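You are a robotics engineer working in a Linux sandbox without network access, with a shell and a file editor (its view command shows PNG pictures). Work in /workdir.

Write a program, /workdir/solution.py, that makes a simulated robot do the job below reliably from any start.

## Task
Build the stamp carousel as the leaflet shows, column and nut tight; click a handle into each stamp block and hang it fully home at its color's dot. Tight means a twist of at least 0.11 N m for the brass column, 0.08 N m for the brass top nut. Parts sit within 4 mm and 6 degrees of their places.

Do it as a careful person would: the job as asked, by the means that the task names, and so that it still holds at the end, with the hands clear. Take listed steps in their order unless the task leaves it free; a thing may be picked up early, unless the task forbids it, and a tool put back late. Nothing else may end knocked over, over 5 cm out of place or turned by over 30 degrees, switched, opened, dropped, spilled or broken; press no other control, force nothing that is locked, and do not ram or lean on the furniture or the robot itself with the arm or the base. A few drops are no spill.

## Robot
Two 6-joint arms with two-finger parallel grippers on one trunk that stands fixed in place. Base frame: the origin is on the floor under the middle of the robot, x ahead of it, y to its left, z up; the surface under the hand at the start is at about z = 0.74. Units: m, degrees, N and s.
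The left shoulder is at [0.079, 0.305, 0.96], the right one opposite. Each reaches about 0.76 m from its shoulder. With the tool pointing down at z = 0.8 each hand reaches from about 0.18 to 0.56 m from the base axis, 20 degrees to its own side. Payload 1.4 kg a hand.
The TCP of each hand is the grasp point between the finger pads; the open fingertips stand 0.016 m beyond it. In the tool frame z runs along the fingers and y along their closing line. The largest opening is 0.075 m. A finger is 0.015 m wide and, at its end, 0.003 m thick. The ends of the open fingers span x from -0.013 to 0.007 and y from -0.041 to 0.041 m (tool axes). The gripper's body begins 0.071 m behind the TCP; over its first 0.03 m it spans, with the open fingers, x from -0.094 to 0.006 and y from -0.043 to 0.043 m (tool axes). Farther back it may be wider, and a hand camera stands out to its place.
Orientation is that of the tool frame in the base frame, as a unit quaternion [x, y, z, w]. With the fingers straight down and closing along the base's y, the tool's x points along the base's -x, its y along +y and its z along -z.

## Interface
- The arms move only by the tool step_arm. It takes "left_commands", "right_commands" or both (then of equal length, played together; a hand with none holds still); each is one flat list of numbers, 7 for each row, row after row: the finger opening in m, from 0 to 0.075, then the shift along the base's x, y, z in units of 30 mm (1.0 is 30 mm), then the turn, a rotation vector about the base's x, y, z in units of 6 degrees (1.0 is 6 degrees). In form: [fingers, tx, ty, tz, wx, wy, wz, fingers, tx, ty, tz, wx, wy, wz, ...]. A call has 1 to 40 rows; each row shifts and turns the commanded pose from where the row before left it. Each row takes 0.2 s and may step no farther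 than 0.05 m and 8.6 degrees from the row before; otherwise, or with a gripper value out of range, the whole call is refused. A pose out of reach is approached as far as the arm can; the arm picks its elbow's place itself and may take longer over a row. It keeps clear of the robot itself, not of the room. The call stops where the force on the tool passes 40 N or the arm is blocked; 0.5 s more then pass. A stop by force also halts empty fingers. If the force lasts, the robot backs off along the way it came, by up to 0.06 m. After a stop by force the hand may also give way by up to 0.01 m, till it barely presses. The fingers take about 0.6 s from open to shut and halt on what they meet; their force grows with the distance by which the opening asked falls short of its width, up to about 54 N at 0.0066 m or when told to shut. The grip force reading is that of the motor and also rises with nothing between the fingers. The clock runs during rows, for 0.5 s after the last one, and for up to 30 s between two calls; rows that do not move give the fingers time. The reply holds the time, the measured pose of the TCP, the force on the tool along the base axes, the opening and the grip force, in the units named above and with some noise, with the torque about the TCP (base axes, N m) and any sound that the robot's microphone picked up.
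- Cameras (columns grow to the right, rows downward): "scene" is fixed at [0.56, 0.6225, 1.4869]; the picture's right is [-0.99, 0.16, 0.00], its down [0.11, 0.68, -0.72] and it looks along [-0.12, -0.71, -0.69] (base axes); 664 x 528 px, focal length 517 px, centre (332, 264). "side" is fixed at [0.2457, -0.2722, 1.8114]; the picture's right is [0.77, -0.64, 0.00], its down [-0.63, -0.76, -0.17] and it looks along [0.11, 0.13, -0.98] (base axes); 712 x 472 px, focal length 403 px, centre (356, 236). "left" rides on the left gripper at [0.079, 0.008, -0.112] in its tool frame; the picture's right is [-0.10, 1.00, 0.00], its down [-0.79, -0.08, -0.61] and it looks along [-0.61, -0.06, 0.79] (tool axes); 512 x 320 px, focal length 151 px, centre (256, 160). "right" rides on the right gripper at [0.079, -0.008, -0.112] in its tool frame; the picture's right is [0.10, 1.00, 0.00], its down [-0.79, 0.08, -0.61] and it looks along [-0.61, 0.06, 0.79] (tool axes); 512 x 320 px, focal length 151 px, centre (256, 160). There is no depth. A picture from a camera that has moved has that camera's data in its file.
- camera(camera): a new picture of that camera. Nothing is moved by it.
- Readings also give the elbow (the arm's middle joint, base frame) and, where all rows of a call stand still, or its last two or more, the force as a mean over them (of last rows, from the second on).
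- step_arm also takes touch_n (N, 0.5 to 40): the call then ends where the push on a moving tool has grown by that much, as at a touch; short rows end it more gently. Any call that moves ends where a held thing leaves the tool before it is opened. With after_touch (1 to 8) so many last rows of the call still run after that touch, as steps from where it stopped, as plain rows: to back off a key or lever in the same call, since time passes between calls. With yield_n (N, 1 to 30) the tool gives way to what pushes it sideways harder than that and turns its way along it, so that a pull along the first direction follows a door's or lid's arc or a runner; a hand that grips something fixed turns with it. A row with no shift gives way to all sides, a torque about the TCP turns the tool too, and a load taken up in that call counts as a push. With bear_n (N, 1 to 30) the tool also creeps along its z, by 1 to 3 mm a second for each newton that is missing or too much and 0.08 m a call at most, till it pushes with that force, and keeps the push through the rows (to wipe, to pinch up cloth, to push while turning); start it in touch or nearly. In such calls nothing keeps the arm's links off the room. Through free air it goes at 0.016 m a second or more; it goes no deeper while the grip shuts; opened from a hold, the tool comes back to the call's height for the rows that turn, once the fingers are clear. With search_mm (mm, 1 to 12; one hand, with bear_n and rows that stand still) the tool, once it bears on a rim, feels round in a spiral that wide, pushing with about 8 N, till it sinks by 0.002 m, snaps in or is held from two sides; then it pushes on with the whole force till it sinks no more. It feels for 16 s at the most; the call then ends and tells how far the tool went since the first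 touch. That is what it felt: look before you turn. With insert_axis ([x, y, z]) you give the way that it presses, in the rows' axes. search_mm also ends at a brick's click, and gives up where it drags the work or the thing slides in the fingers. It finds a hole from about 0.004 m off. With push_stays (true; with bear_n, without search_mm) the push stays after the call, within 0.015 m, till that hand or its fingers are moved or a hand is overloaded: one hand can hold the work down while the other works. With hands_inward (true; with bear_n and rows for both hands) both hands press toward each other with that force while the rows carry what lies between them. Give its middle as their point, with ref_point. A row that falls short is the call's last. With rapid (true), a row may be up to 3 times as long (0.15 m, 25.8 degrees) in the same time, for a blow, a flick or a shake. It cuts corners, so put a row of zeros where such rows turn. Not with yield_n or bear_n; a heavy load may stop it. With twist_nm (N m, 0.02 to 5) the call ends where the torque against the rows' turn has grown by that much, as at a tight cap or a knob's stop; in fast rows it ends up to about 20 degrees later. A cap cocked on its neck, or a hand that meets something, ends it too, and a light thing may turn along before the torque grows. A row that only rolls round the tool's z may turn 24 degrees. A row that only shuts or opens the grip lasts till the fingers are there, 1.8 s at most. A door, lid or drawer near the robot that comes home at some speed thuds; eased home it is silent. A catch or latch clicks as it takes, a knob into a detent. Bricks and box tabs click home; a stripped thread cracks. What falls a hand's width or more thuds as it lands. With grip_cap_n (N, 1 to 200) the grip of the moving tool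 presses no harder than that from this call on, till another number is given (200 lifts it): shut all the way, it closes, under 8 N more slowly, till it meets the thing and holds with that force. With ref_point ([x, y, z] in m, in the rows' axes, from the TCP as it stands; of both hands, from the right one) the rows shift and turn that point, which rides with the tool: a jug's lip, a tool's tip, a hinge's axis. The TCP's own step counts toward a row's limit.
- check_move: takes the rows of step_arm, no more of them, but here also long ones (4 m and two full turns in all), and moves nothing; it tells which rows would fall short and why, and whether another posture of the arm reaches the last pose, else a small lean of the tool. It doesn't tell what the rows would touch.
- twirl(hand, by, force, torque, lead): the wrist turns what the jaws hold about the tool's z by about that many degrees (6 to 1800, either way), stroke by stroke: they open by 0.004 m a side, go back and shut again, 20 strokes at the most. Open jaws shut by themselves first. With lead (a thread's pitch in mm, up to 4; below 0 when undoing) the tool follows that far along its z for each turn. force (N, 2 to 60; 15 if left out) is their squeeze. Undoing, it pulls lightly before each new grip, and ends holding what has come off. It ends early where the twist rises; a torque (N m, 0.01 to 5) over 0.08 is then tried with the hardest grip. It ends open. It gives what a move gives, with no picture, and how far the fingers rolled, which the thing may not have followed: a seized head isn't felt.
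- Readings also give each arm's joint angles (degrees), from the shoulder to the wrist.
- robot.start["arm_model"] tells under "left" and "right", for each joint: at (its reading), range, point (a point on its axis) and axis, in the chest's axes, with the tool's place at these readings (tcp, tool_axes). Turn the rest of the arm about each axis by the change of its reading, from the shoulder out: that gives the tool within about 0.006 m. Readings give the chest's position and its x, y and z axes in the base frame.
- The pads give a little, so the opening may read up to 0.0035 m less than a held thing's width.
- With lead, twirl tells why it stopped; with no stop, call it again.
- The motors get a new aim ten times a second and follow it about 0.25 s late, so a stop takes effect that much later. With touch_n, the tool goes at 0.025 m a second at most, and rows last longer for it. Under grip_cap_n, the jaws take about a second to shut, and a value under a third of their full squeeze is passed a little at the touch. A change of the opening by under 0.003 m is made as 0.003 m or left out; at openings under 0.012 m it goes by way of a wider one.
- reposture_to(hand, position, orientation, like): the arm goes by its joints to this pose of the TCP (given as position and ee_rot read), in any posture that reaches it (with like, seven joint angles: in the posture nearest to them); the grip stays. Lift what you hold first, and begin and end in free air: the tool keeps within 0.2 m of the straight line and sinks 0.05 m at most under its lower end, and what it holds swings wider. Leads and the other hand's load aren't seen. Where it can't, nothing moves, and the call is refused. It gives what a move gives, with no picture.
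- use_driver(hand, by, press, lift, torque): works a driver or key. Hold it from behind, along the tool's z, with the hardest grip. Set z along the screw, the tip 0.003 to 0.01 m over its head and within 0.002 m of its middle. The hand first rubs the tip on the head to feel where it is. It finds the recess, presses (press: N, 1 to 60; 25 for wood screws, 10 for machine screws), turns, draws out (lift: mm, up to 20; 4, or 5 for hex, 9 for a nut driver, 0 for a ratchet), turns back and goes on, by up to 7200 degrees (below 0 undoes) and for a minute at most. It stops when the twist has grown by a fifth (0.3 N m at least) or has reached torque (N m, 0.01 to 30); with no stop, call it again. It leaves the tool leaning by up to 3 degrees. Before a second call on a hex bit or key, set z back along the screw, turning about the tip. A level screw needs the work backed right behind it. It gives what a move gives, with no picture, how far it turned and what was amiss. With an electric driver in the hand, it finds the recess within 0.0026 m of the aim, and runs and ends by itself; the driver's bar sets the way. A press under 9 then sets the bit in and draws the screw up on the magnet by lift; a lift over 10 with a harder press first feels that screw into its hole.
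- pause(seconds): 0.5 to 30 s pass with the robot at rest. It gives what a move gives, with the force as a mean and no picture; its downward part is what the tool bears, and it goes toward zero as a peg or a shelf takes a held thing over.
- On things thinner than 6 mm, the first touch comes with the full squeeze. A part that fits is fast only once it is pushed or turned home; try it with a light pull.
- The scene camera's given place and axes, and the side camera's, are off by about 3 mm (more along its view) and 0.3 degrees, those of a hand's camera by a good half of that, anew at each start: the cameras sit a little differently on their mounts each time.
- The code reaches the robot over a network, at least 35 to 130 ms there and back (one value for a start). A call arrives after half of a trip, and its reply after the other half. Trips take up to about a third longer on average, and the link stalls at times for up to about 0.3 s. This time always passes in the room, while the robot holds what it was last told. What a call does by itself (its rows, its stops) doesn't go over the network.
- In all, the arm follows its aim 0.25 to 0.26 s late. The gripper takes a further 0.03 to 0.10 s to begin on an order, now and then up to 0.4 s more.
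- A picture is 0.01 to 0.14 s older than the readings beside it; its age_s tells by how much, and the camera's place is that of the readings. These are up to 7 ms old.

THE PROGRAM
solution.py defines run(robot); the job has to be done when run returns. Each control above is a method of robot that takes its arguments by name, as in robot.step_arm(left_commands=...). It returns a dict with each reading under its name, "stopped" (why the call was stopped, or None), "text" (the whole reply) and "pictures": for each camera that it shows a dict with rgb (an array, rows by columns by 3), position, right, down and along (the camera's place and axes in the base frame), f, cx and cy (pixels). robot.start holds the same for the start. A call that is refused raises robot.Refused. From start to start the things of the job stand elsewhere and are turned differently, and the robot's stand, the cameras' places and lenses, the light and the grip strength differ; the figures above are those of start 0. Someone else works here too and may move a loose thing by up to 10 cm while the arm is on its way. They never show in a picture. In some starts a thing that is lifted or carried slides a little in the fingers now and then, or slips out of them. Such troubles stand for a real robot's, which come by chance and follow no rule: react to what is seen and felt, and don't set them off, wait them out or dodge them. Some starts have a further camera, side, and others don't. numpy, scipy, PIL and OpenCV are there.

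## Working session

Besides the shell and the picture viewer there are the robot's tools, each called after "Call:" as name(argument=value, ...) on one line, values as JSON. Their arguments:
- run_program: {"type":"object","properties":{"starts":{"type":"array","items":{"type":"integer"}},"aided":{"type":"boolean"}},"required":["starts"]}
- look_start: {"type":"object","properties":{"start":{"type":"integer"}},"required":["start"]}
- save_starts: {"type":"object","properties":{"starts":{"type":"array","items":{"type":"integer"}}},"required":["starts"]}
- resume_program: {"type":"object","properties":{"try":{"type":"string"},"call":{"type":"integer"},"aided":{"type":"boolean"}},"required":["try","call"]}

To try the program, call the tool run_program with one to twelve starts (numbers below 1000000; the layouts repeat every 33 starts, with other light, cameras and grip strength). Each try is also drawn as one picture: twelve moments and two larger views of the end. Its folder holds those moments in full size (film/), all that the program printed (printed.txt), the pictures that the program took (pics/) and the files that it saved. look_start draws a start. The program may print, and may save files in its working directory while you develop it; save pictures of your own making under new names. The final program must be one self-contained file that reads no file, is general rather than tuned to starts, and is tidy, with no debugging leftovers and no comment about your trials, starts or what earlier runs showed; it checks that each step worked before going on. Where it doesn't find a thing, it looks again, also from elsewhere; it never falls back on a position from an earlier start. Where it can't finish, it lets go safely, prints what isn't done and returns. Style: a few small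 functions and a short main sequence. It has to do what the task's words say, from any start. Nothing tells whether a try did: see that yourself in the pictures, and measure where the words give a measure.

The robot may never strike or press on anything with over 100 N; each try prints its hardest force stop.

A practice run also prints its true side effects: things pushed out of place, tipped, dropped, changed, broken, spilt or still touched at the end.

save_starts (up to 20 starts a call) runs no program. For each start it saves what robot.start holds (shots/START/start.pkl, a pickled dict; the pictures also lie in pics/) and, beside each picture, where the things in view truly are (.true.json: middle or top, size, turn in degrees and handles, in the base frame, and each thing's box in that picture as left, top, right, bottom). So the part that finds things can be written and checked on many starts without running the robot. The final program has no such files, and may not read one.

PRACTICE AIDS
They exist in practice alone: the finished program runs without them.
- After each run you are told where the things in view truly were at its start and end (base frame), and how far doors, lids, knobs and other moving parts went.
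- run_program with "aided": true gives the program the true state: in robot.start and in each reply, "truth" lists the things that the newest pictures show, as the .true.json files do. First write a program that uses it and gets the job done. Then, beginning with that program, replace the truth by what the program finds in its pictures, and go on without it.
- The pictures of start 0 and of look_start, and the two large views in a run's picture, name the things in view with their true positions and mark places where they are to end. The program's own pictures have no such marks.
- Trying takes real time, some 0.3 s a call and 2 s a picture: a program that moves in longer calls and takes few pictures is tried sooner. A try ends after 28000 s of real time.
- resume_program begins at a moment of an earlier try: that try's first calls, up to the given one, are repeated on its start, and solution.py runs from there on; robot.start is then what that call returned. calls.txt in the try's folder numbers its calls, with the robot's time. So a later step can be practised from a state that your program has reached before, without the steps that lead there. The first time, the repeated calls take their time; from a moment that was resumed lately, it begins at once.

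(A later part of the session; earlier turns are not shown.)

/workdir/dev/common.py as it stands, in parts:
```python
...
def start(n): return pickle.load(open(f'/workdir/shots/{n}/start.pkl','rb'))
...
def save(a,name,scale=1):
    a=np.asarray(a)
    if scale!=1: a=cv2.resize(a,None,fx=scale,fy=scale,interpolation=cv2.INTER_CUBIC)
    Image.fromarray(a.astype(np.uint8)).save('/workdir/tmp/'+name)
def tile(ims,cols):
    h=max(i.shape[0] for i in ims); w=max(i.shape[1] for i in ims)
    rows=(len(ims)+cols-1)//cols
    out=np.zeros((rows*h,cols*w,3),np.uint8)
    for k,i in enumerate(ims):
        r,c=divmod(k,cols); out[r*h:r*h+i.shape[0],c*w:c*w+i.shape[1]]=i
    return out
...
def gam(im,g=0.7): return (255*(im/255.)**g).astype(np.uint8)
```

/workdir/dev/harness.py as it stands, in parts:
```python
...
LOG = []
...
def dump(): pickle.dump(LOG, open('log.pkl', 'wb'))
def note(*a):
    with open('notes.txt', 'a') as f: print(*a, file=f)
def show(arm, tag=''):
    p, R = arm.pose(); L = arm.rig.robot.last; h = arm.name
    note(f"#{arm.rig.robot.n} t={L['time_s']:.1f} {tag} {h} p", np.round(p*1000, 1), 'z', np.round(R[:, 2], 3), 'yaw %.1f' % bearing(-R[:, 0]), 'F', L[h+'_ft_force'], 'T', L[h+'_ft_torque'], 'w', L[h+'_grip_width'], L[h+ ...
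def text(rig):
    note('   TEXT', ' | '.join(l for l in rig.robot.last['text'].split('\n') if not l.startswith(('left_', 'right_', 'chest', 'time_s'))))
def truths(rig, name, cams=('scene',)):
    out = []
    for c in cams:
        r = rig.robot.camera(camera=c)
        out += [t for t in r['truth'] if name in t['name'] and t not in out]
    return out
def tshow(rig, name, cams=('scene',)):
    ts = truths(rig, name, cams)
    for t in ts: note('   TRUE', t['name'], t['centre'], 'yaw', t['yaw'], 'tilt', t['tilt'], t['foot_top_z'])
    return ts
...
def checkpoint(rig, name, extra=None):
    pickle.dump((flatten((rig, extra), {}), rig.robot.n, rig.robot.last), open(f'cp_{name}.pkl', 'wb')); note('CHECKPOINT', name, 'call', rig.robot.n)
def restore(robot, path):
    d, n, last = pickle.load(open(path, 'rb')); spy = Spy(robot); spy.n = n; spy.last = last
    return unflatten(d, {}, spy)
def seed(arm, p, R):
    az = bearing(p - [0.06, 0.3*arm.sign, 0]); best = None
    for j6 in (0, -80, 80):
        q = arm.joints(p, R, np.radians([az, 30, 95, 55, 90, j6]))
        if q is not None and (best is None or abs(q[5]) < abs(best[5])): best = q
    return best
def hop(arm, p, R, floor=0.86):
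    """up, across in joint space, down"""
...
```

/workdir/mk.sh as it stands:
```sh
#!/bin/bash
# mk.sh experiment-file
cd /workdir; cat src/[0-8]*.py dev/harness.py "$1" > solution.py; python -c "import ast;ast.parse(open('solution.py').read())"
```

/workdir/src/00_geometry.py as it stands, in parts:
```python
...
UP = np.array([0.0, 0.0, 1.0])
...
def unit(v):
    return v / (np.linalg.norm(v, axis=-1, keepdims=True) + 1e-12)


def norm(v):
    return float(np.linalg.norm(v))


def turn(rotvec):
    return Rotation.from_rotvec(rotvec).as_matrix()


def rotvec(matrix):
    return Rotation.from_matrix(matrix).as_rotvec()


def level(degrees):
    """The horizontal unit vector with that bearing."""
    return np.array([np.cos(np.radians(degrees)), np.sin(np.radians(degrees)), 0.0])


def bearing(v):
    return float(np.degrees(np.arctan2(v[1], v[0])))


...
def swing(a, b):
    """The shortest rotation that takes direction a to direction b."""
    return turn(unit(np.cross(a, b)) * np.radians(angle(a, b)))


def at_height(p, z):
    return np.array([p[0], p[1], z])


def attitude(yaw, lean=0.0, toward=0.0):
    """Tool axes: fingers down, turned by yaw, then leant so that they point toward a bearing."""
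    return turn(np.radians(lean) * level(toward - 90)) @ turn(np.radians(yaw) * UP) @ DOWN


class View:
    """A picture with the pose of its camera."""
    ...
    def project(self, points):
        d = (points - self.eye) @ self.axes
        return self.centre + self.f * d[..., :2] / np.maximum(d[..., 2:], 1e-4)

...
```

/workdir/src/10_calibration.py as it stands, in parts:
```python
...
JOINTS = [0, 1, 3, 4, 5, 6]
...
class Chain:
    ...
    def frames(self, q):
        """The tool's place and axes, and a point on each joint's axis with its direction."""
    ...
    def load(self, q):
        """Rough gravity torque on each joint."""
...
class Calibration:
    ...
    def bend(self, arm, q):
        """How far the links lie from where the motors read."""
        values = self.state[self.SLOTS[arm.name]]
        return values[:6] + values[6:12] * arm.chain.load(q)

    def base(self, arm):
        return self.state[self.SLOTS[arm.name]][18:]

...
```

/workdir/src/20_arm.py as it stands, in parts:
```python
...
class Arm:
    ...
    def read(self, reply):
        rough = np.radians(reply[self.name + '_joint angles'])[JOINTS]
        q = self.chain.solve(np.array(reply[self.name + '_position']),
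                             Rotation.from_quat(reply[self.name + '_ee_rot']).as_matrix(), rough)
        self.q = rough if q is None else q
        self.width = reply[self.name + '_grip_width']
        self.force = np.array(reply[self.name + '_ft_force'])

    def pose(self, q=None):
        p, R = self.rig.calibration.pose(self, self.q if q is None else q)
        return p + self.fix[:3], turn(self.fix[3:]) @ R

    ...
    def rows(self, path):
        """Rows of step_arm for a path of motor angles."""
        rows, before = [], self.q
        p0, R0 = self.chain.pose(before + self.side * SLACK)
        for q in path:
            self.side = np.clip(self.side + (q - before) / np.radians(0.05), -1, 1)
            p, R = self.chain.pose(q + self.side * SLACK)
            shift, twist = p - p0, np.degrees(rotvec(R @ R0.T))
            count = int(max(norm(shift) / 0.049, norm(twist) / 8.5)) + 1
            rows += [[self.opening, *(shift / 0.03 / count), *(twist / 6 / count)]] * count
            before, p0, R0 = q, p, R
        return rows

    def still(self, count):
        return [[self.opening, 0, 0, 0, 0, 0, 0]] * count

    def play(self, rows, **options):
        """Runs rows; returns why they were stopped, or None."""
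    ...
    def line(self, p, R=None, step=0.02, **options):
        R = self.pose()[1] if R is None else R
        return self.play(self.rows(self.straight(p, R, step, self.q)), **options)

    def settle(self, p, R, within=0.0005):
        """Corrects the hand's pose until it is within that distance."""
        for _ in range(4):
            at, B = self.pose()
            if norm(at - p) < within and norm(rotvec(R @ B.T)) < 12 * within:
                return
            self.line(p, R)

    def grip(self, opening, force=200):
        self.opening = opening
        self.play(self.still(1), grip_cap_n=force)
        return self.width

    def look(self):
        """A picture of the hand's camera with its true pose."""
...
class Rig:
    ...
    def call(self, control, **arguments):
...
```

View /workdir/tmp/a.png

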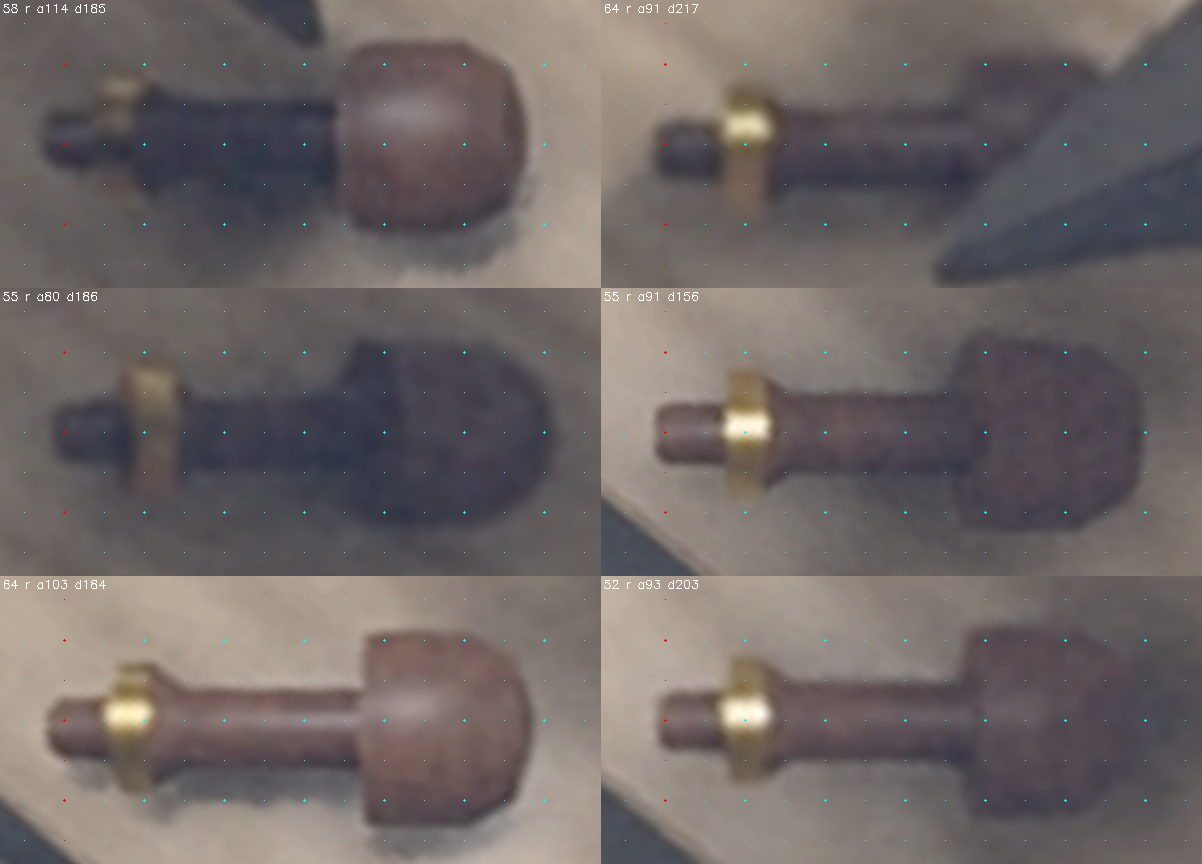

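View /workdir/tmp/b.png

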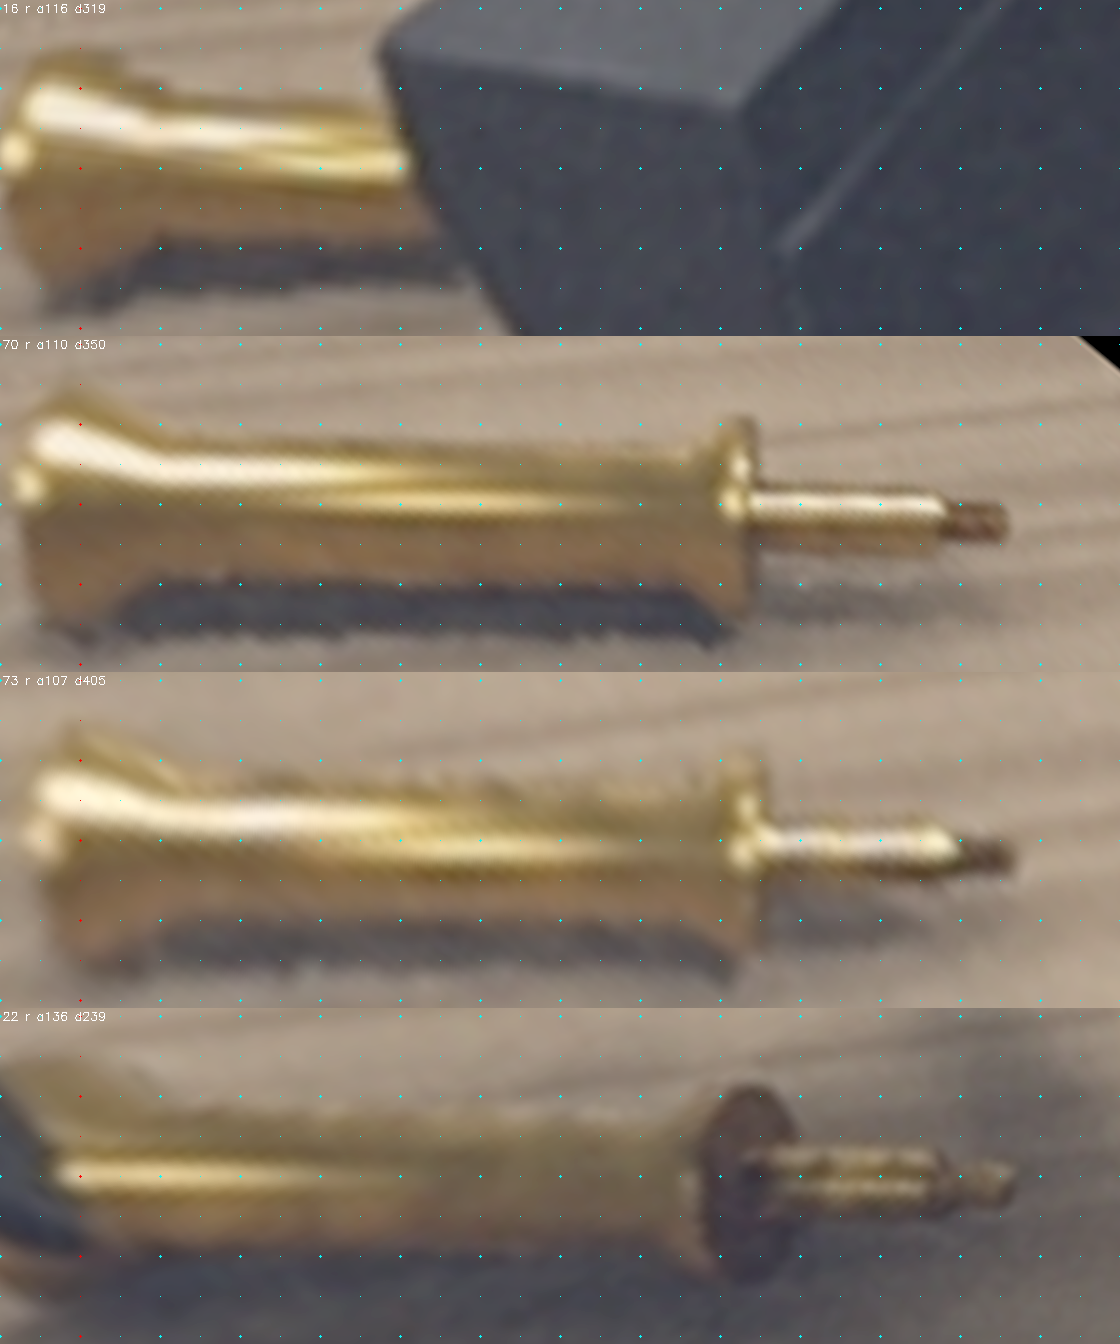

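```bash
cd /workdir; python - <<'E'
s=open('src/20_arm.py').read()
a=s.index("        rough = np.radians"); b=s.index("        self.width =")
s=s[:a]+'''        q = np.radians(reply[self.name + '_joint angles'])[JOINTS]
        p, R, points, axes = self.chain.frames(q)
        read = Rotation.from_quat(reply[self.name + '_ee_rot']).as_matrix()
        J = np.r_[15 * np.cross(axes, p - points).T, axes.T, np.eye(6)]
        miss = np.r_[15 * (reply[self.name + '_position'] - p), rotvec(read @ R.T), np.zeros(6)]
        self.q = q + np.linalg.lstsq(J, miss, rcond=None)[0]        # both readings are rounded
'''+s[b:]
s=s.replace("(q - before) / np.radians(0.05)","(q - before) / np.radians(0.12)")
a=s.index("    def settle"); b=s.index("    def grip")
s=s[:a]+'''    def settle(self, p, R, within=0.0006):
        """Nudges the hand until it is that near a pose sideways, and nearly so along the fingers."""
        for _ in range(10):
            at, B = self.pose()
            if norm((p - at) @ R * [1, 1, 0.5]) < within and norm(rotvec(R @ B.T)) < 20 * within:
                return
            self.line(p, R)
            within *= 1.05

'''+s[b:]
open('src/20_arm.py','w').write(s)
E
cat > dev/e3.py <<'E'
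def near(ts,p): return min(ts,key=lambda t:norm(np.array(t['centre'])-p))
def experiment(robot):
    rig,_=restore(robot,'/workdir/runs/006_start0/cp_cal.pkl'); r=rig.right; l=rig.left
    for hp,name,off in (([0.41,-0.36,0.774],'green',[0,0,0]),([0.354,-0.36,0.774],'yellow',[0.0015,0,0])):
        R=attitude(0); p=at_height(hp,0.84); hop(r,p,R); r.grip(0.045); r.look(); p=at_height(hp,0.797); r.line(p,R,0.01); n=rig.robot.n; r.settle(p,R); show(r,'at knob %d'%(rig.robot.n-n)); r.look()
        r.grip(0); show(r,'gripped'); g=r.pose()[0]
        r.line(at_height(hp,0.85),R,0.01); show(r,'lifted'); r.look(); t=near(truths(rig,'handle',('right',)),r.pose()[0]); note(t)
        b=np.array(tshow(rig,name+' stamp')[0]['centre']); R=attitude(bearing(b-[0.06,-0.3,0])+(0 if name=='green' else 80))
        try: hop(r,at_height(b,0.83),R)
        except Trouble as e: note(e); break
        r.look(); p0,R0=r.pose(); t=near(truths(rig,'handle',('right',)),p0); c=R0.T@(t['centre']-p0); note('in hand',c,t)
        p=at_height(b,0.761+0.003)+off-R@(c+[0,0,0.0295]); r.line(p,R,0.005); n=rig.robot.n; r.settle(p,R); show(r,'over hole %d'%(rig.robot.n-n)); r.look(); checkpoint(rig,name,p)
        for F in (4,10,16,24):
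            r.play(r.still(12),bear_n=F); show(r,'bear %d'%F); text(rig); note('   ',near(truths(rig,'handle',('right',)),p0),rig.robot.last.keys() if F==4 else '')
            rig.call('pause',seconds=1); show(r,'pause')
            if 'click' in rig.robot.last['text']+LOG[-3][2]['text']: break
        r.look(); tshow(rig,name+' stamp')
        for k in range(3): r.play([[0,0,0,0.5,0,0,0]]+r.still(3)); show(r,'up 15')
        r.side[:]=0; r.line(p+[0,0,0.03],R); show(r,'up'); r.look(); tshow(rig,name+' stamp')
        r.line(p+[0,0,-0.012],R,0.004); show(r,'down'); r.grip(0.045); r.line(p+[0,0,0.04],R); tshow(rig,name+' stamp')
E
./mk.sh dev/e3.py
```

```text
(no output)
```

Call:
resume_program(try="006_start0", call=17, aided=true)

```text
start 0: the program ran to its end; ended at 98 s after 56 calls; force stops 0; side effects: wj handle is still touched; picture: runs/008_start0/film.png
truly, at the start (base frame, m): carousel foot middle [0.411, -0.119, 0.755], turned 92.0 degrees; slotted wheel middle [0.576, -0.345, 0.751], turned -180.0 degrees; red stamp block middle [0.566, 0.105, 0.75], turned -48.0 degrees; orange stamp block middle [0.419, 0.223, 0.75], turned -15.0 degrees; yellow stamp block middle [0.485, 0.044, 0.75], turned -45.0 degrees; green stamp block middle [0.326, 0.028, 0.75], turned -67.0 degrees; blue stamp block middle [0.478, 0.119, 0.75], turned -121.0 degrees; purple stamp block middle [0.573, 0.261, 0.75], turned -67.0 degrees; brass column middle [0.581, -0.061, 0.754], turned -106.0 degrees; brass top nut middle [0.39, -0.495, 0.752], turned 110.0 degrees; stamp handle middle [0.279, -0.242, 0.752], turned 129.0 degrees; stamp handle middle [0.354, -0.36, 0.774], turned -90.0 degrees; stamp handle middle [0.265, -0.362, 0.752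], turned -156.0 degrees; stamp handle middle [0.366, -0.22, 0.752], turned 129.0 degrees; stamp handle middle [0.41, -0.36, 0.774], turned -90.0 degrees; stamp handle middle [0.41, -0.415, 0.774], turned -90.0 degrees
truly, at the end (base frame, m): carousel foot middle [0.411, -0.119, 0.755], turned 92.0 degrees; slotted wheel middle [0.576, -0.345, 0.751], turned -180.0 degrees; red stamp block middle [0.566, 0.105, 0.75], turned -48.0 degrees; orange stamp block middle [0.419, 0.223, 0.75], turned -15.0 degrees; yellow stamp block middle [0.485, 0.044, 0.75], turned -45.0 degrees; green stamp block middle [0.327, 0.029, 0.75], turned -68.0 degrees; blue stamp block middle [0.478, 0.119, 0.75], turned -121.0 degrees; purple stamp block middle [0.573, 0.261, 0.75], turned -67.0 degrees; brass column middle [0.581, -0.061, 0.754], turned -106.0 degrees; brass top nut middle [0.39, -0.495, 0.752], turned 110.0 degrees; stamp handle middle [0.279, -0.242, 0.752], turned 129.0 degrees; stamp handle middle [0.355, -0.359, 0.829], turned -90.0 degrees; stamp handle middle [0.265, -0.362, 0.752], turned -156.0 degrees; stamp handle middle [0.366, -0.22, 0.752], turned 129.0 degrees; stamp handle middle [0.327, 0.029, 0.782], turned -40.0 degrees; stamp handle middle [0.41, -0.415, 0.774], turned -90.0 degrees
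```

```bash
cd /workdir; cat runs/008*/notes.txt
```

```text
#27 t=49.3 at knob 6 right p [ 409.5 -360.2  796.7] z [-0.002 -0.003 -1.   ] yaw -0.0 F [0.4, -0.4, -0.1] T [0.01, 0.01, -0.02] w 0.0451 0.1 stop None
#29 t=50.6 gripped right p [ 408.4 -361.3  795.3] z [-0.001 -0.001 -1.   ] yaw -0.3 F [2.0, 0.6, 1.4] T [0.0, 0.03, -0.03] w 0.0235 53.4 stop None
#30 t=52.4 lifted right p [ 411.  -360.1  849.6] z [-0.003 -0.001 -1.   ] yaw 0.1 F [-0.3, -0.1, -0.3] T [-0.01, -0.01, -0.01] w 0.0235 54.5 stop None
{'name': 'stamp handle', 'centre': [0.413, -0.36, 0.829], 'size': [0.025, 0.025, 0.059], 'yaw': -91.0, 'tilt': 1, 'foot_top_z': [0.799, 0.859]}
   TRUE green stamp block [0.326, 0.028, 0.75] yaw -67.0 tilt 0 [0.74, 0.761]
in hand [-0.0023 -0.0005  0.021 ] {'name': 'stamp handle', 'centre': [0.327, 0.03, 0.81], 'size': [0.025, 0.025, 0.059], 'yaw': -39.0, 'tilt': 1, 'foot_top_z': [0.78, 0.84]}
#37 t=58.5 over hole 0 right p [324.1  26.1 815.2] z [-0.001 -0.001 -1.   ] yaw 50.9 F [0.3, 0.3, 0.7] T [-0.01, 0.01, 0.0] w 0.0235 53.7 stop None
CHECKPOINT green call 38
#39 t=62.3 bear 4 right p [323.3  26.7 803.6] z [ 0.     0.001 -1.   ] yaw 51.0 F [0.3, 1.2, 4.3] T [0.0, 0.0, 0.02] w 0.0235 54.0 stop None
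   TEXT right joints allow a turn about the tool's z of: [120.0, -120.0]
    {'name': 'stamp handle', 'centre': [0.326, 0.028, 0.783], 'size': [0.025, 0.025, 0.059], 'yaw': -40.0, 'tilt': 1, 'foot_top_z': [0.753, 0.813]} dict_keys(['stopped', 'text', 'time_s', 'left_position', 'left_ee_rot', 'left_ft_force', 'left_mean force', 'left_ft_torque', 'left_grip_width', 'left_gripper_force', 'left_joint angles', 'left_elbow', 'right_position', 'right_ee_rot', 'right_ft_force', 'right_mean force', 'right_ft_torque', 'right_grip_width', 'right_gripper_force', 'right_joint angles', 'right_elbow', "right joints allow a turn about the tool's z of", 'chest position', 'chest axes', 'truth', 'pictures'])
#41 t=63.9 pause right p [322.9  26.9 803.5] z [ 0.  0. -1.] yaw 51.1 F [-0.6, 0.1, 5.0] T [0.0, 0.0, 0.03] w 0.0235 54.0 stop None
#42 t=66.8 bear 10 right p [322.7  27.1 802.4] z [ 0.  0. -1.] yaw 51.1 F [0.9, 1.1, 11.5] T [-0.01, 0.04, 0.02] w 0.0235 54.2 stop None
   TEXT right joints allow a turn about the tool's z of: [120.0, -120.0]
    {'name': 'stamp handle', 'centre': [0.326, 0.028, 0.782], 'size': [0.025, 0.025, 0.059], 'yaw': -40.0, 'tilt': 1, 'foot_top_z': [0.753, 0.812]} 
#44 t=68.5 pause right p [322.7  27.1 802.5] z [ 0.     0.001 -1.   ] yaw 51.1 F [0.9, 1.3, 10.0] T [-0.04, 0.02, 0.02] w 0.0235 54.0 stop None
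#45 t=71.4 bear 16 right p [322.   27.6 800.5] z [ 0.002  0.001 -1.   ] yaw 51.1 F [0.2, 0.2, 14.6] T [-0.04, 0.08, 0.05] w 0.0235 54.1 stop None
   TEXT right joints allow a turn about the tool's z of: [120.0, -120.0] | heard: snap
    {'name': 'stamp handle', 'centre': [0.326, 0.028, 0.781], 'size': [0.025, 0.025, 0.059], 'yaw': -40.0, 'tilt': 1, 'foot_top_z': [0.752, 0.811]} 
#47 t=73.0 pause right p [322.1  27.7 800.5] z [ 0.003  0.001 -1.   ] yaw 51.1 F [-0.9, -1.6, 13.7] T [-0.1, 0.1, 0.04] w 0.0235 54.2 stop None
#48 t=76.0 bear 24 right p [321.8  28.3 798.9] z [ 0.003  0.002 -1.   ] yaw 51.1 F [-0.4, -1.0, 23.8] T [-0.15, 0.09, 0.02] w 0.0235 53.9 stop None
   TEXT right joints allow a turn about the tool's z of: [120.0, -120.0]
    {'name': 'stamp handle', 'centre': [0.326, 0.029, 0.781], 'size': [0.025, 0.025, 0.059], 'yaw': -40.0, 'tilt': 1, 'foot_top_z': [0.752, 0.811]} 
#50 t=77.6 pause right p [321.8  28.4 798.9] z [ 0.003  0.002 -1.   ] yaw 51.1 F [-1.7, -0.9, 22.4] T [-0.12, 0.06, 0.03] w 0.0235 54.3 stop None
   TRUE green stamp block [0.326, 0.029, 0.75] yaw -68.0 tilt 0 [0.74, 0.761]
#53 t=79.4 up 15 right p [323.8  28.8 801.8] z [ 0.008  0.005 -1.   ] yaw 51.0 F [-0.2, -1.2, 17.0] T [-0.08, 0.1, 0.04] w 0.0235 54.4 stop None
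#54 t=80.8 up 15 right p [323.6  28.8 802.8] z [ 0.009  0.005 -1.   ] yaw 50.9 F [0.3, 0.8, 13.2] T [-0.04, 0.06, 0.02] w 0.0235 53.8 stop None
#55 t=82.1 up 15 right p [323.8  28.5 803.7] z [ 0.008  0.005 -1.   ] yaw 50.9 F [-0.2, -0.3, 7.8] T [0.01, 0.08, 0.04] w 0.0235 54.3 stop None
#56 t=83.3 up right p [320.5  21.2 821.2] z [-0.017 -0.019 -1.   ] yaw 50.7 F [-0.3, 0.2, -1.2] T [0.02, -0.03, -0.01] w 0.0235 53.7 stop None
   TRUE green stamp block [0.32, 0.023, 0.767] yaw -68.0 tilt 2 [0.755, 0.778]
#59 t=85.2 down right p [323.6  27.3 805.9] z [-0.004 -0.004 -1.   ] yaw 51.0 F [-0.5, 0.3, -0.4] T [-0.05, -0.02, 0.0] w 0.0235 54.1 stop None
   TRUE green stamp block [0.327, 0.029, 0.75] yaw -68.0 tilt 0 [0.74, 0.761]
#67 t=94.8 at knob 1 right p [ 353.9 -359.8  797.1] z [ 0.001 -0.001 -1.   ] yaw 0.0 F [-0.3, -0.2, 0.9] T [0.03, 0.03, -0.02] w 0.0454 0.0 stop None
#69 t=96.0 gripped right p [ 353.9 -360.   796.6] z [-0.001 -0.002 -1.   ] yaw 0.0 F [0.2, -0.7, 0.8] T [0.01, 0.01, 0.02] w 0.0235 53.8 stop None
#70 t=97.8 lifted right p [ 354.8 -361.4  851.2] z [ 0.003 -0.001 -1.   ] yaw 0.1 F [0.6, -0.1, -0.9] T [0.0, -0.02, -0.01] w 0.0235 53.8 stop None
{'name': 'stamp handle', 'centre': [0.355, -0.359, 0.829], 'size': [0.025, 0.025, 0.059], 'yaw': -90.0, 'tilt': 2, 'foot_top_z': [0.799, 0.859]}
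   TRUE yellow stamp block [0.485, 0.044, 0.75] yaw -45.0 tilt 0 [0.74, 0.761]
no reach [0.485 0.044 0.83 ]
```

```bash
cd /workdir; cat > dev/e4.py <<'E'
def experiment(robot):
    rig,_=restore(robot,'/workdir/runs/006_start0/cp_cal.pkl'); r=rig.right; l=rig.left; out=[]
    def snap():
        v=l.look(); out.append((v.__dict__,r.pose(),r.width,r.q,r.chain.frames(r.q+rig.calibration.bend(r,r.q)),rig.calibration.base(r)))
    hop(r,[0.40,-0.08,0.86],attitude(0),0.85); r.look()
    hop(l,[0.38,0.12,0.92],attitude(-90,40,-90))
    for yaw in (0,-45,-90,45,90,135):
        hop(r,[0.40,-0.08,0.86],attitude(yaw),0.85); snap()
        if yaw in (0,-90): r.grip(0.02); snap(); r.grip(0.075)
    pickle.dump(out,open('hand.pkl','wb'))
E
./mk.sh dev/e4.py
```

```text
(no output)
```

Call:
resume_program(try="006_start0", call=17)

```text
start 0: the program ran to its end; ended at 52 s after 10 calls; force stops 0; side effects: none; picture: runs/009_start0/film.png
truly, at the start (base frame, m): carousel foot middle [0.411, -0.119, 0.755], turned 92.0 degrees; slotted wheel middle [0.576, -0.345, 0.751], turned -180.0 degrees; red stamp block middle [0.566, 0.105, 0.75], turned -48.0 degrees; orange stamp block middle [0.419, 0.223, 0.75], turned -15.0 degrees; yellow stamp block middle [0.485, 0.044, 0.75], turned -45.0 degrees; green stamp block middle [0.326, 0.028, 0.75], turned -67.0 degrees; blue stamp block middle [0.478, 0.119, 0.75], turned -121.0 degrees; purple stamp block middle [0.573, 0.261, 0.75], turned -67.0 degrees; brass column middle [0.581, -0.061, 0.754], turned -106.0 degrees; brass top nut middle [0.39, -0.495, 0.752], turned 110.0 degrees; stamp handle middle [0.279, -0.242, 0.752], turned 129.0 degrees; stamp handle middle [0.354, -0.36,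 0.774], turned -90.0 degrees; stamp handle middle [0.265, -0.362, 0.752], turned -156.0 degrees; stamp handle middle [0.366, -0.22, 0.752], turned 129.0 degrees; stamp handle middle [0.41, -0.36, 0.774], turned -90.0 degrees; stamp handle middle [0.41, -0.415, 0.774], turned -90.0 degrees
truly, at the end (base frame, m): carousel foot middle [0.411, -0.119, 0.755], turned 92.0 degrees; slotted wheel middle [0.576, -0.345, 0.751], turned -180.0 degrees; red stamp block middle [0.566, 0.105, 0.75], turned -48.0 degrees; orange stamp block middle [0.419, 0.223, 0.75], turned -15.0 degrees; yellow stamp block middle [0.485, 0.044, 0.75], turned -45.0 degrees; green stamp block middle [0.326, 0.028, 0.75], turned -67.0 degrees; blue stamp block middle [0.478, 0.119, 0.75], turned -121.0 degrees; purple stamp block middle [0.573, 0.261, 0.75], turned -67.0 degrees; brass column middle [0.581, -0.061, 0.754], turned -106.0 degrees; brass top nut middle [0.39, -0.495, 0.752], turned 110.0 degrees; stamp handle middle [0.279, -0.242, 0.752], turned 129.0 degrees; stamp handle middle [0.354, -0.36, 0.774], turned -90.0 degrees; stamp handle middle [0.265, -0.362, 0.752], turned -156.0 degrees; stamp handle middle [0.366, -0.22, 0.752], turned 129.0 degrees; stamp handle middle [0.41, -0.36, 0.774], turned -90.0 degrees; stamp handle middle [0.41, -0.415, 0.774], turned -90.0 degrees
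Traceback (most recent call last):
  File "solution.py", line 559, in run
    try: experiment(robot)
         ~~~~~~~~~~^^^^^^^
  File "solution.py", line 569, in experiment
    hop(r,[0.40,-0.08,0.86],attitude(yaw),0.85); snap()
    ~~~^^^^^^^^^^^^^^^^^^^^^^^^^^^^^^^^^^^^^^^^
  File "solution.py", line 539, in hop
    if q1 is None: raise Trouble('no reach %s' % p)
                   ^^^^^^^^^^^^^^^^^^^^^^^^^^^^^^^^
<run_path>.Trouble: no reach [ 0.4  -0.08  0.86]
```

```bash
cd /workdir/dev; cat ../runs/009*/notes.txt; cat > v4.py <<'E'
from lib import *
D=pickle.load(open(glob.glob('../runs/009*/hand.pkl')[0],'rb'))
save(tile([gam(d[0]['rgb']) for d in D],3),'a.png',0.8); print([(d[0]['placed'],d[0]['eye']) for d in D])
E
python v4.py
```

```text
Traceback (most recent call last):
  File "solution.py", line 559, in run
    try: experiment(robot)
         ~~~~~~~~~~^^^^^^^
  File "solution.py", line 569, in experiment
    hop(r,[0.40,-0.08,0.86],attitude(yaw),0.85); snap()
    ~~~^^^^^^^^^^^^^^^^^^^^^^^^^^^^^^^^^^^^^^^^
  File "solution.py", line 539, in hop
    if q1 is None: raise Trouble('no reach %s' % p)
                   ^^^^^^^^^^^^^^^^^^^^^^^^^^^^^^^^
<run_path>.Trouble: no reach [ 0.4  -0.08  0.86]
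Traceback (most recent call last):
  File "/workdir/dev/v4.py", line 2, in <module>
    D=pickle.load(open(glob.glob('../runs/009*/hand.pkl')[0],'rb'))
                       ~~~~~~~~~~~~~~~~~~~~~~~~~~~~~~~~~~^^^
IndexError: list index out of range
```

View /workdir/tmp/a.png

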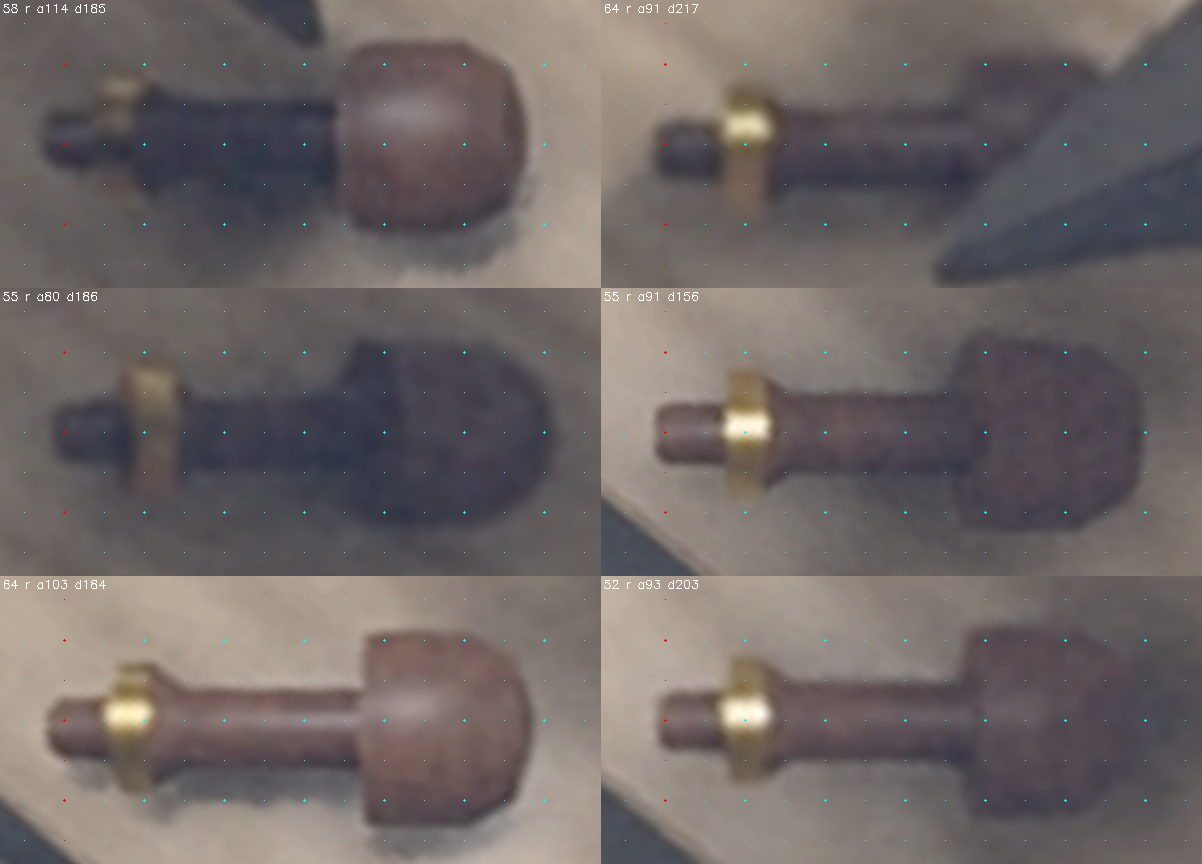

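```bash
cd /workdir; sed -i 's/(0,-45,-90,45,90,135)/(0,-40,-78,45,90,135)/; s/in (0,-90)/in (0,-78)/' dev/e4.py; ./mk.sh dev/e4.py
```

```text
(no output)
```

Call:
resume_program(try="006_start0", call=17)

```text
start 0: the program ran to its end; ended at 68 s after 21 calls; force stops 0; side effects: none; picture: runs/010_start0/film.png
truly, at the start (base frame, m): carousel foot middle [0.411, -0.119, 0.755], turned 92.0 degrees; slotted wheel middle [0.576, -0.345, 0.751], turned -180.0 degrees; red stamp block middle [0.566, 0.105, 0.75], turned -48.0 degrees; orange stamp block middle [0.419, 0.223, 0.75], turned -15.0 degrees; yellow stamp block middle [0.485, 0.044, 0.75], turned -45.0 degrees; green stamp block middle [0.326, 0.028, 0.75], turned -67.0 degrees; blue stamp block middle [0.478, 0.119, 0.75], turned -121.0 degrees; purple stamp block middle [0.573, 0.261, 0.75], turned -67.0 degrees; brass column middle [0.581, -0.061, 0.754], turned -106.0 degrees; brass top nut middle [0.39, -0.495, 0.752], turned 110.0 degrees; stamp handle middle [0.279, -0.242, 0.752], turned 129.0 degrees; stamp handle middle [0.354, -0.36, 0.774], turned -90.0 degrees; stamp handle middle [0.265, -0.362, 0.752], turned -156.0 degrees; stamp handle middle [0.366, -0.22, 0.752], turned 129.0 degrees; stamp handle middle [0.41, -0.36, 0.774], turned -90.0 degrees; stamp handle middle [0.41, -0.415, 0.774], turned -90.0 degrees
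truly, at the end (base frame, m): carousel foot middle [0.411, -0.119, 0.755], turned 92.0 degrees; slotted wheel middle [0.576, -0.345, 0.751], turned -180.0 degrees; red stamp block middle [0.566, 0.105, 0.75], turned -48.0 degrees; orange stamp block middle [0.419, 0.223, 0.75], turned -15.0 degrees; yellow stamp block middle [0.485, 0.044, 0.75], turned -45.0 degrees; green stamp block middle [0.326, 0.028, 0.75], turned -67.0 degrees; blue stamp block middle [0.478, 0.119, 0.75], turned -121.0 degrees; purple stamp block middle [0.573, 0.261, 0.75], turned -67.0 degrees; brass column middle [0.581, -0.061, 0.754], turned -106.0 degrees; brass top nut middle [0.39, -0.495, 0.752], turned 110.0 degrees; stamp handle middle [0.279, -0.242, 0.752], turned 129.0 degrees; stamp handle middle [0.354, -0.36, 0.774], turned -90.0 degrees; stamp handle middle [0.265, -0.362, 0.752], turned -156.0 degrees; stamp handle middle [0.366, -0.22, 0.752], turned 129.0 degrees; stamp handle middle [0.41, -0.36, 0.774], turned -90.0 degrees; stamp handle middle [0.41, -0.415, 0.774], turned -90.0 degrees
```

```bash
cd /workdir/dev; sed -i 's/009/010/' v4.py; python v4.py
```

```text
[(True, array([0.388, 0.251, 0.957])), (True, array([0.388, 0.25 , 0.957])), (True, array([0.389, 0.25 , 0.958])), (True, array([0.389, 0.249, 0.958])), (True, array([0.389, 0.249, 0.958])), (True, array([0.389, 0.249, 0.958])), (True, array([0.389, 0.249, 0.958])), (True, array([0.389, 0.249, 0.958]))]
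```

View /workdir/tmp/a.png

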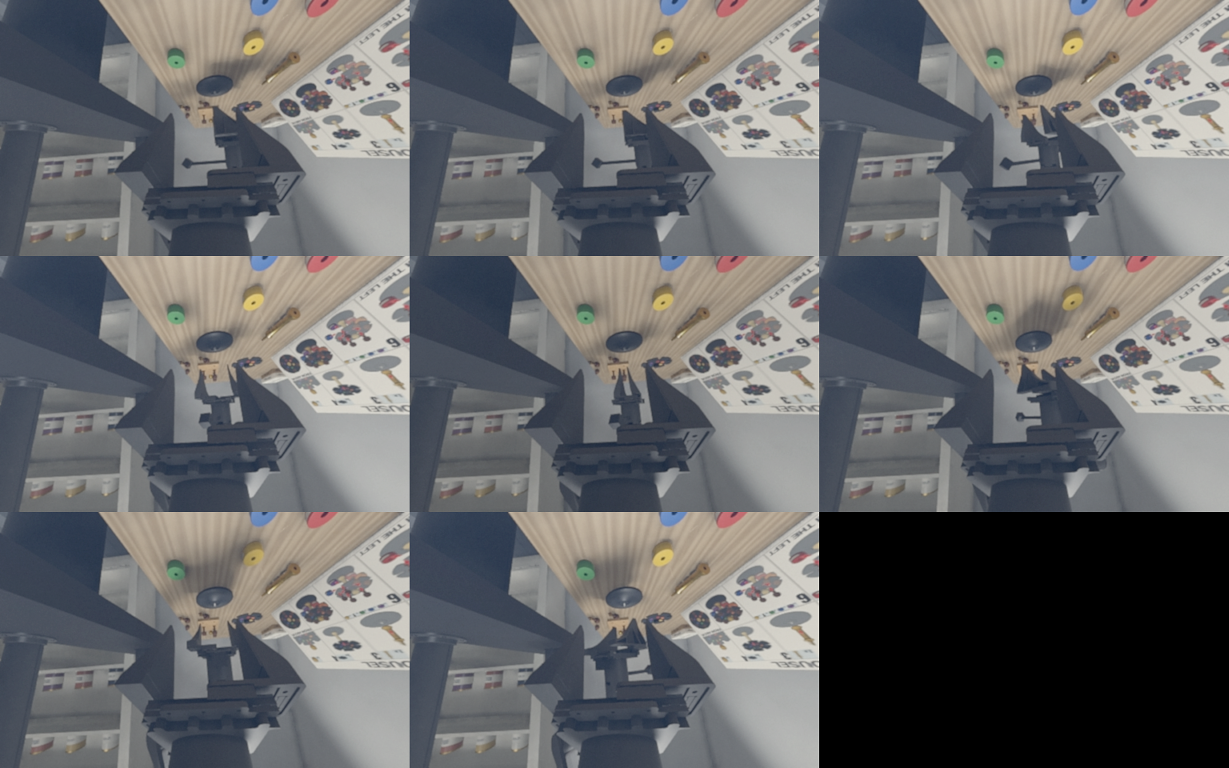

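```bash
cd /workdir/dev; cat > v4.py <<'E'
from lib import *
D=pickle.load(open(glob.glob('../runs/010*/hand.pkl')[0],'rb')); ims=[]
def plane(v,p,R,ax,off,res=0.0006):
    U,Z=np.meshgrid(np.arange(-.13,.13,res),np.arange(-.24,.04,res))
    P=p+R@off+U[...,None]*R[:,ax]+Z[...,None]*R[:,2]
    im=gam(cv2.remap(v.rgb,v.project(P).astype(np.float32),None,cv2.INTER_CUBIC),0.55).copy()
    for u in np.arange(-.12,.13,.02):
        for z in np.arange(-.22,.04,.02): cv2.circle(im,(int((u+.13)/res),int((z+.24)/res)),1,(255,0,0) if abs(u)<1e-6 or abs(z)<1e-6 else (0,255,255),-1)
    return im
for i,ax,off in ((0,0,[0,0,0]),(3,1,[0,0,0]),(4,1,[0,0,0]),(6,1,[-0.044,0,0]),(1,0,[0,0,0])):
    v=object.__new__(View); v.__dict__.update(D[i][0]); ims.append(plane(v,*D[i][1],ax,np.array(off)))
s=start(0); ims.append(plane(View(s['pictures']['scene']),np.array(s['right_position']),Rotation.from_quat(s['right_ee_rot']).as_matrix(),0,np.zeros(3)))
save(tile(ims,3),'a.png')
p,R=D[0][1]; fr=D[0][4]
print((fr[2]+D[0][5]-p)@R, fr[3]@R)
E
python v4.py
```

```text
[[ 0.339 -0.217 -0.062]
 [ 0.322 -0.207 -0.103]
 [ 0.169 -0.121 -0.3  ]
 [-0.044  0.    -0.24 ]
 [-0.078  0.02  -0.166]
 [-0.044  0.001 -0.131]] [[-0.002 -0.005 -1.   ]
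 [ 0.494  0.87  -0.005]
 [ 0.494  0.87  -0.005]
 [ 0.494  0.87  -0.005]
 [ 0.87  -0.494  0.   ]
 [ 0.001  0.002  1.   ]]
```

View /workdir/tmp/a.png

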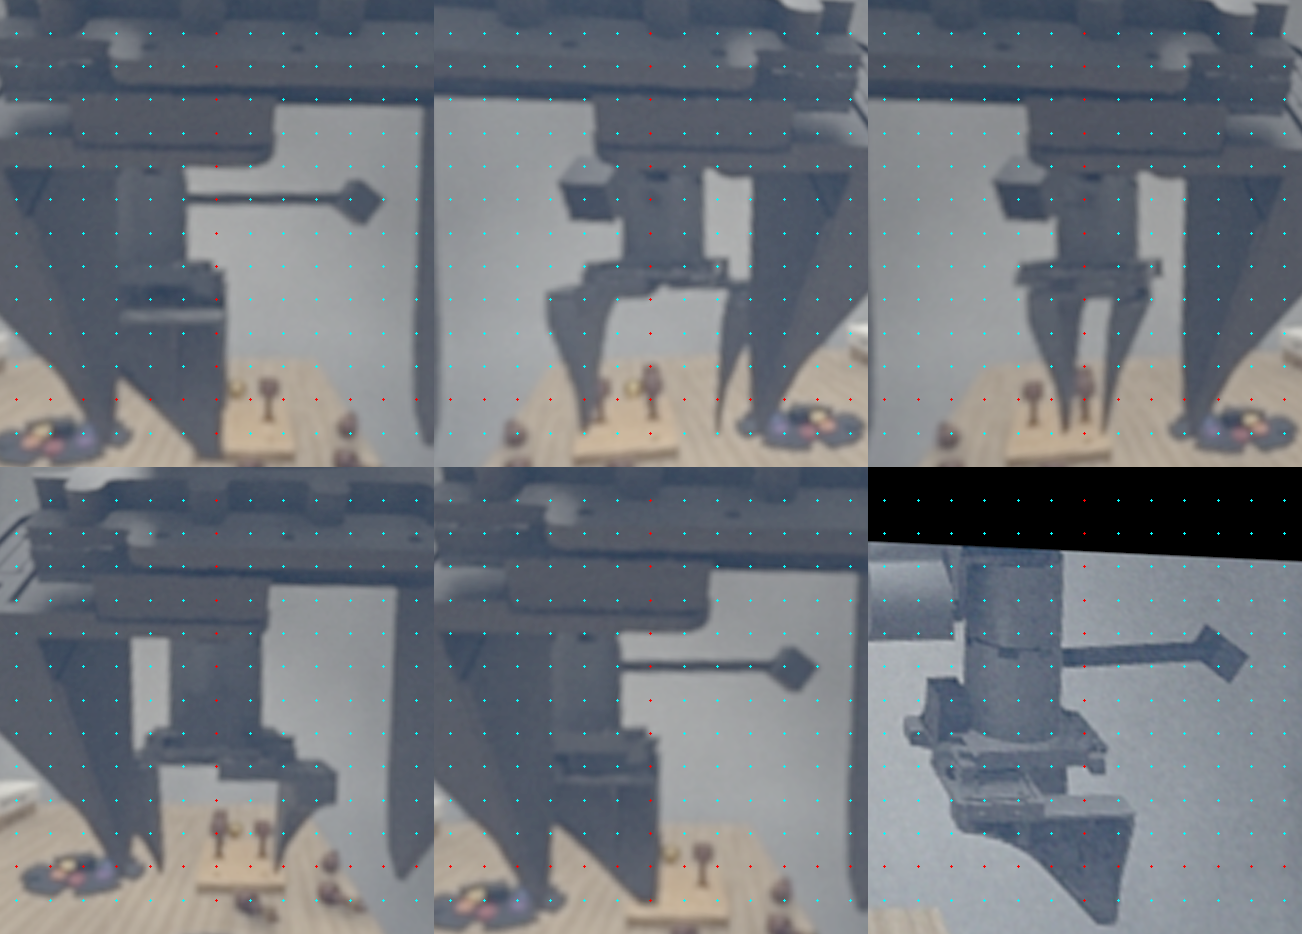

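```bash
cd /workdir; cat >> dev/harness.py <<'E'
def near(ts,p): return min(ts,key=lambda t:norm(np.array(t['centre'])-p))
def frame(z,y): z=unit(z); y=unit(y-z*(y@z)); return np.array([np.cross(y,z),y,z]).T
def true1(rig,name,p=None,cams=('scene',)):
    ts=truths(rig,name,cams); t=ts[0] if p is None else near(ts,p); note('   TRUE', t['name'], t['centre'], 'yaw', t['yaw'], 'tilt', t['tilt'], t['foot_top_z']); return np.array(t['centre'])
def both(rig,tag=''):
    for a in rig.arms: show(a,tag)
E
cat > dev/e5.py <<'E'
def experiment(robot):
    rig,_=restore(robot,'/workdir/runs/006_start0/cp_cal.pkl'); r=rig.right; l=rig.left
    a=level(-106); o=np.array([0.581,-0.061,0.754])-a*0.0585; g=o+a*0.04; best=None
    for pitch in range(-45,46,5):
      for roll in (0,10,-10,20,-20):
        for flip in (1,-1):
            y=turn(a*np.radians(roll))@np.cross(UP,a); R=frame(turn(y*np.radians(pitch))@turn(a*np.radians(roll))@-UP,y*flip); p=g-R@[-0.004,0,0.006]
            if seed(r,p,R) is not None and seed(r,p+[-0.03,-0.01,0.1],R) is not None:
                c=abs(roll)*2+abs(pitch)
                if best is None or c<best[0]: best=(c,p,R,pitch,roll,flip)
    note(best); _,p,R=best[:3]
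    r.opening=0.04; hop(r,p+[-0.03,-0.01,0.07],R,0.85); r.look(); r.line(p-R[:,2]*0.03,R); r.line(p,R,0.008); r.settle(p,R); r.look(); r.grip(0); show(r,'gripped'); true1(rig,'column')
    p0,R0=r.pose(); ho,ha=R0.T@(o-p0),R0.T@a
    r.line(p+[-0.03,-0.01,0.08],R); show(r,'lifted'); true1(rig,'column'); note('expect',r.pose()[0]+r.pose()[1]@(ho+ha*0.0585))
    best=None; M=np.array([0.40,0.0,0.87])
    for el in (30,45,60):
      for az in (90,110,130):
        ah=level(az)*np.cos(np.radians(el))+UP*np.sin(np.radians(el))
        for roll in range(0,360,20):
            Rg=turn(ah*np.radians(roll))@swing(R0@ha,ah)@R0; pg=M-Rg@(ho+ha*0.097)
            if Rg[2,2]>-0.3: continue
            qg=seed(r,pg,Rg)
            if qg is None: continue
            for flip in (1,-1):
                Rt=frame(-ah,Rg[:,0]*0+flip*np.cross(ah,Rg[:,1])); qt=seed(l,M,Rt)
                if qt is None or seed(l,M+ah*0.05,Rt) is None: continue
                c=min(np.minimum(q-arm.chain.limits[0],arm.chain.limits[1]-q).min() for arm,q in ((r,qg),(l,qt)))
                if best is None or c>best[0]: best=(c,pg,Rg,Rt,ah,el,az,roll)
    note(best); _,pg,Rg,Rt,ah=best[:5]
    hop(r,pg,Rg,0.83); r.look(); r.settle(pg,Rg); show(r,'offer'); true1(rig,'column'); note('expect',M-ah*(0.097-0.0585))
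    l.opening=0.035; hop(l,M+ah*0.06,Rt); l.look(); l.line(M,Rt,0.008); show(l,'taker'); text(rig); l.settle(M,Rt); l.look(); r.look(); l.grip(0); both(rig,'both grip'); true1(rig,'column')
    r.grip(0.045); both(rig,'released'); true1(rig,'column'); r.look(); l.look(); r.line(pg-Rg[:,2]*0.05,Rg); text(rig); hop(r,[0.25,-0.33,0.94],attitude(0))
    f=true1(rig,'foot'); R=attitude(-50,15,-50); hop(l,[0.40,0.0,0.88],attitude(-45),0.88); show(l,'upright'); true1(rig,'column'); l.look()
    checkpoint(rig,'held')
E
./mk.sh dev/e5.py
```

```text
(no output)
```

Call:
resume_program(try="006_start0", call=17, aided=true)

```text
start 0: the program ran to its end; ended at 109 s after 55 calls; force stops 0; side effects: wj carousel column is still touched; picture: runs/011_start0/film.png
truly, at the start (base frame, m): carousel foot middle [0.411, -0.119, 0.755], turned 92.0 degrees; slotted wheel middle [0.576, -0.345, 0.751], turned -180.0 degrees; red stamp block middle [0.566, 0.105, 0.75], turned -48.0 degrees; orange stamp block middle [0.419, 0.223, 0.75], turned -15.0 degrees; yellow stamp block middle [0.485, 0.044, 0.75], turned -45.0 degrees; green stamp block middle [0.326, 0.028, 0.75], turned -67.0 degrees; blue stamp block middle [0.478, 0.119, 0.75], turned -121.0 degrees; purple stamp block middle [0.573, 0.261, 0.75], turned -67.0 degrees; brass column middle [0.581, -0.061, 0.754], turned -106.0 degrees; brass top nut middle [0.39, -0.495, 0.752], turned 110.0 degrees; stamp handle middle [0.279, -0.242, 0.752], turned 129.0 degrees; stamp handle middle [0.354, -0.36, 0.774], turned -90.0 degrees; stamp handle middle [0.265, -0.362, 0.752], turned -156.0 degrees; stamp handle middle [0.366, -0.22, 0.752], turned 129.0 degrees; stamp handle middle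 [0.41, -0.36, 0.774], turned -90.0 degrees; stamp handle middle [0.41, -0.415, 0.774], turned -90.0 degrees
truly, at the end (base frame, m): carousel foot middle [0.411, -0.119, 0.755], turned 92.0 degrees; slotted wheel middle [0.576, -0.345, 0.751], turned -180.0 degrees; red stamp block middle [0.566, 0.105, 0.75], turned -48.0 degrees; orange stamp block middle [0.419, 0.223, 0.75], turned -15.0 degrees; yellow stamp block middle [0.485, 0.044, 0.75], turned -45.0 degrees; green stamp block middle [0.326, 0.028, 0.75], turned -67.0 degrees; blue stamp block middle [0.478, 0.119, 0.75], turned -121.0 degrees; purple stamp block middle [0.573, 0.261, 0.75], turned -67.0 degrees; brass column middle [0.401, -0.001, 0.841], turned -151.0 degrees; brass top nut middle [0.39, -0.495, 0.752], turned 110.0 degrees; stamp handle middle [0.279, -0.242, 0.752], turned 129.0 degrees; stamp handle middle [0.354, -0.36, 0.774], turned -90.0 degrees; stamp handle middle [0.265, -0.362, 0.752], turned -156.0 degrees; stamp handle middle [0.366, -0.22, 0.752], turned 129.0 degrees; stamp handle middle [0.41, -0.36, 0.774], turned -90.0 degrees; stamp handle middle [0.41, -0.415, 0.774], turned -90.0 degrees
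```

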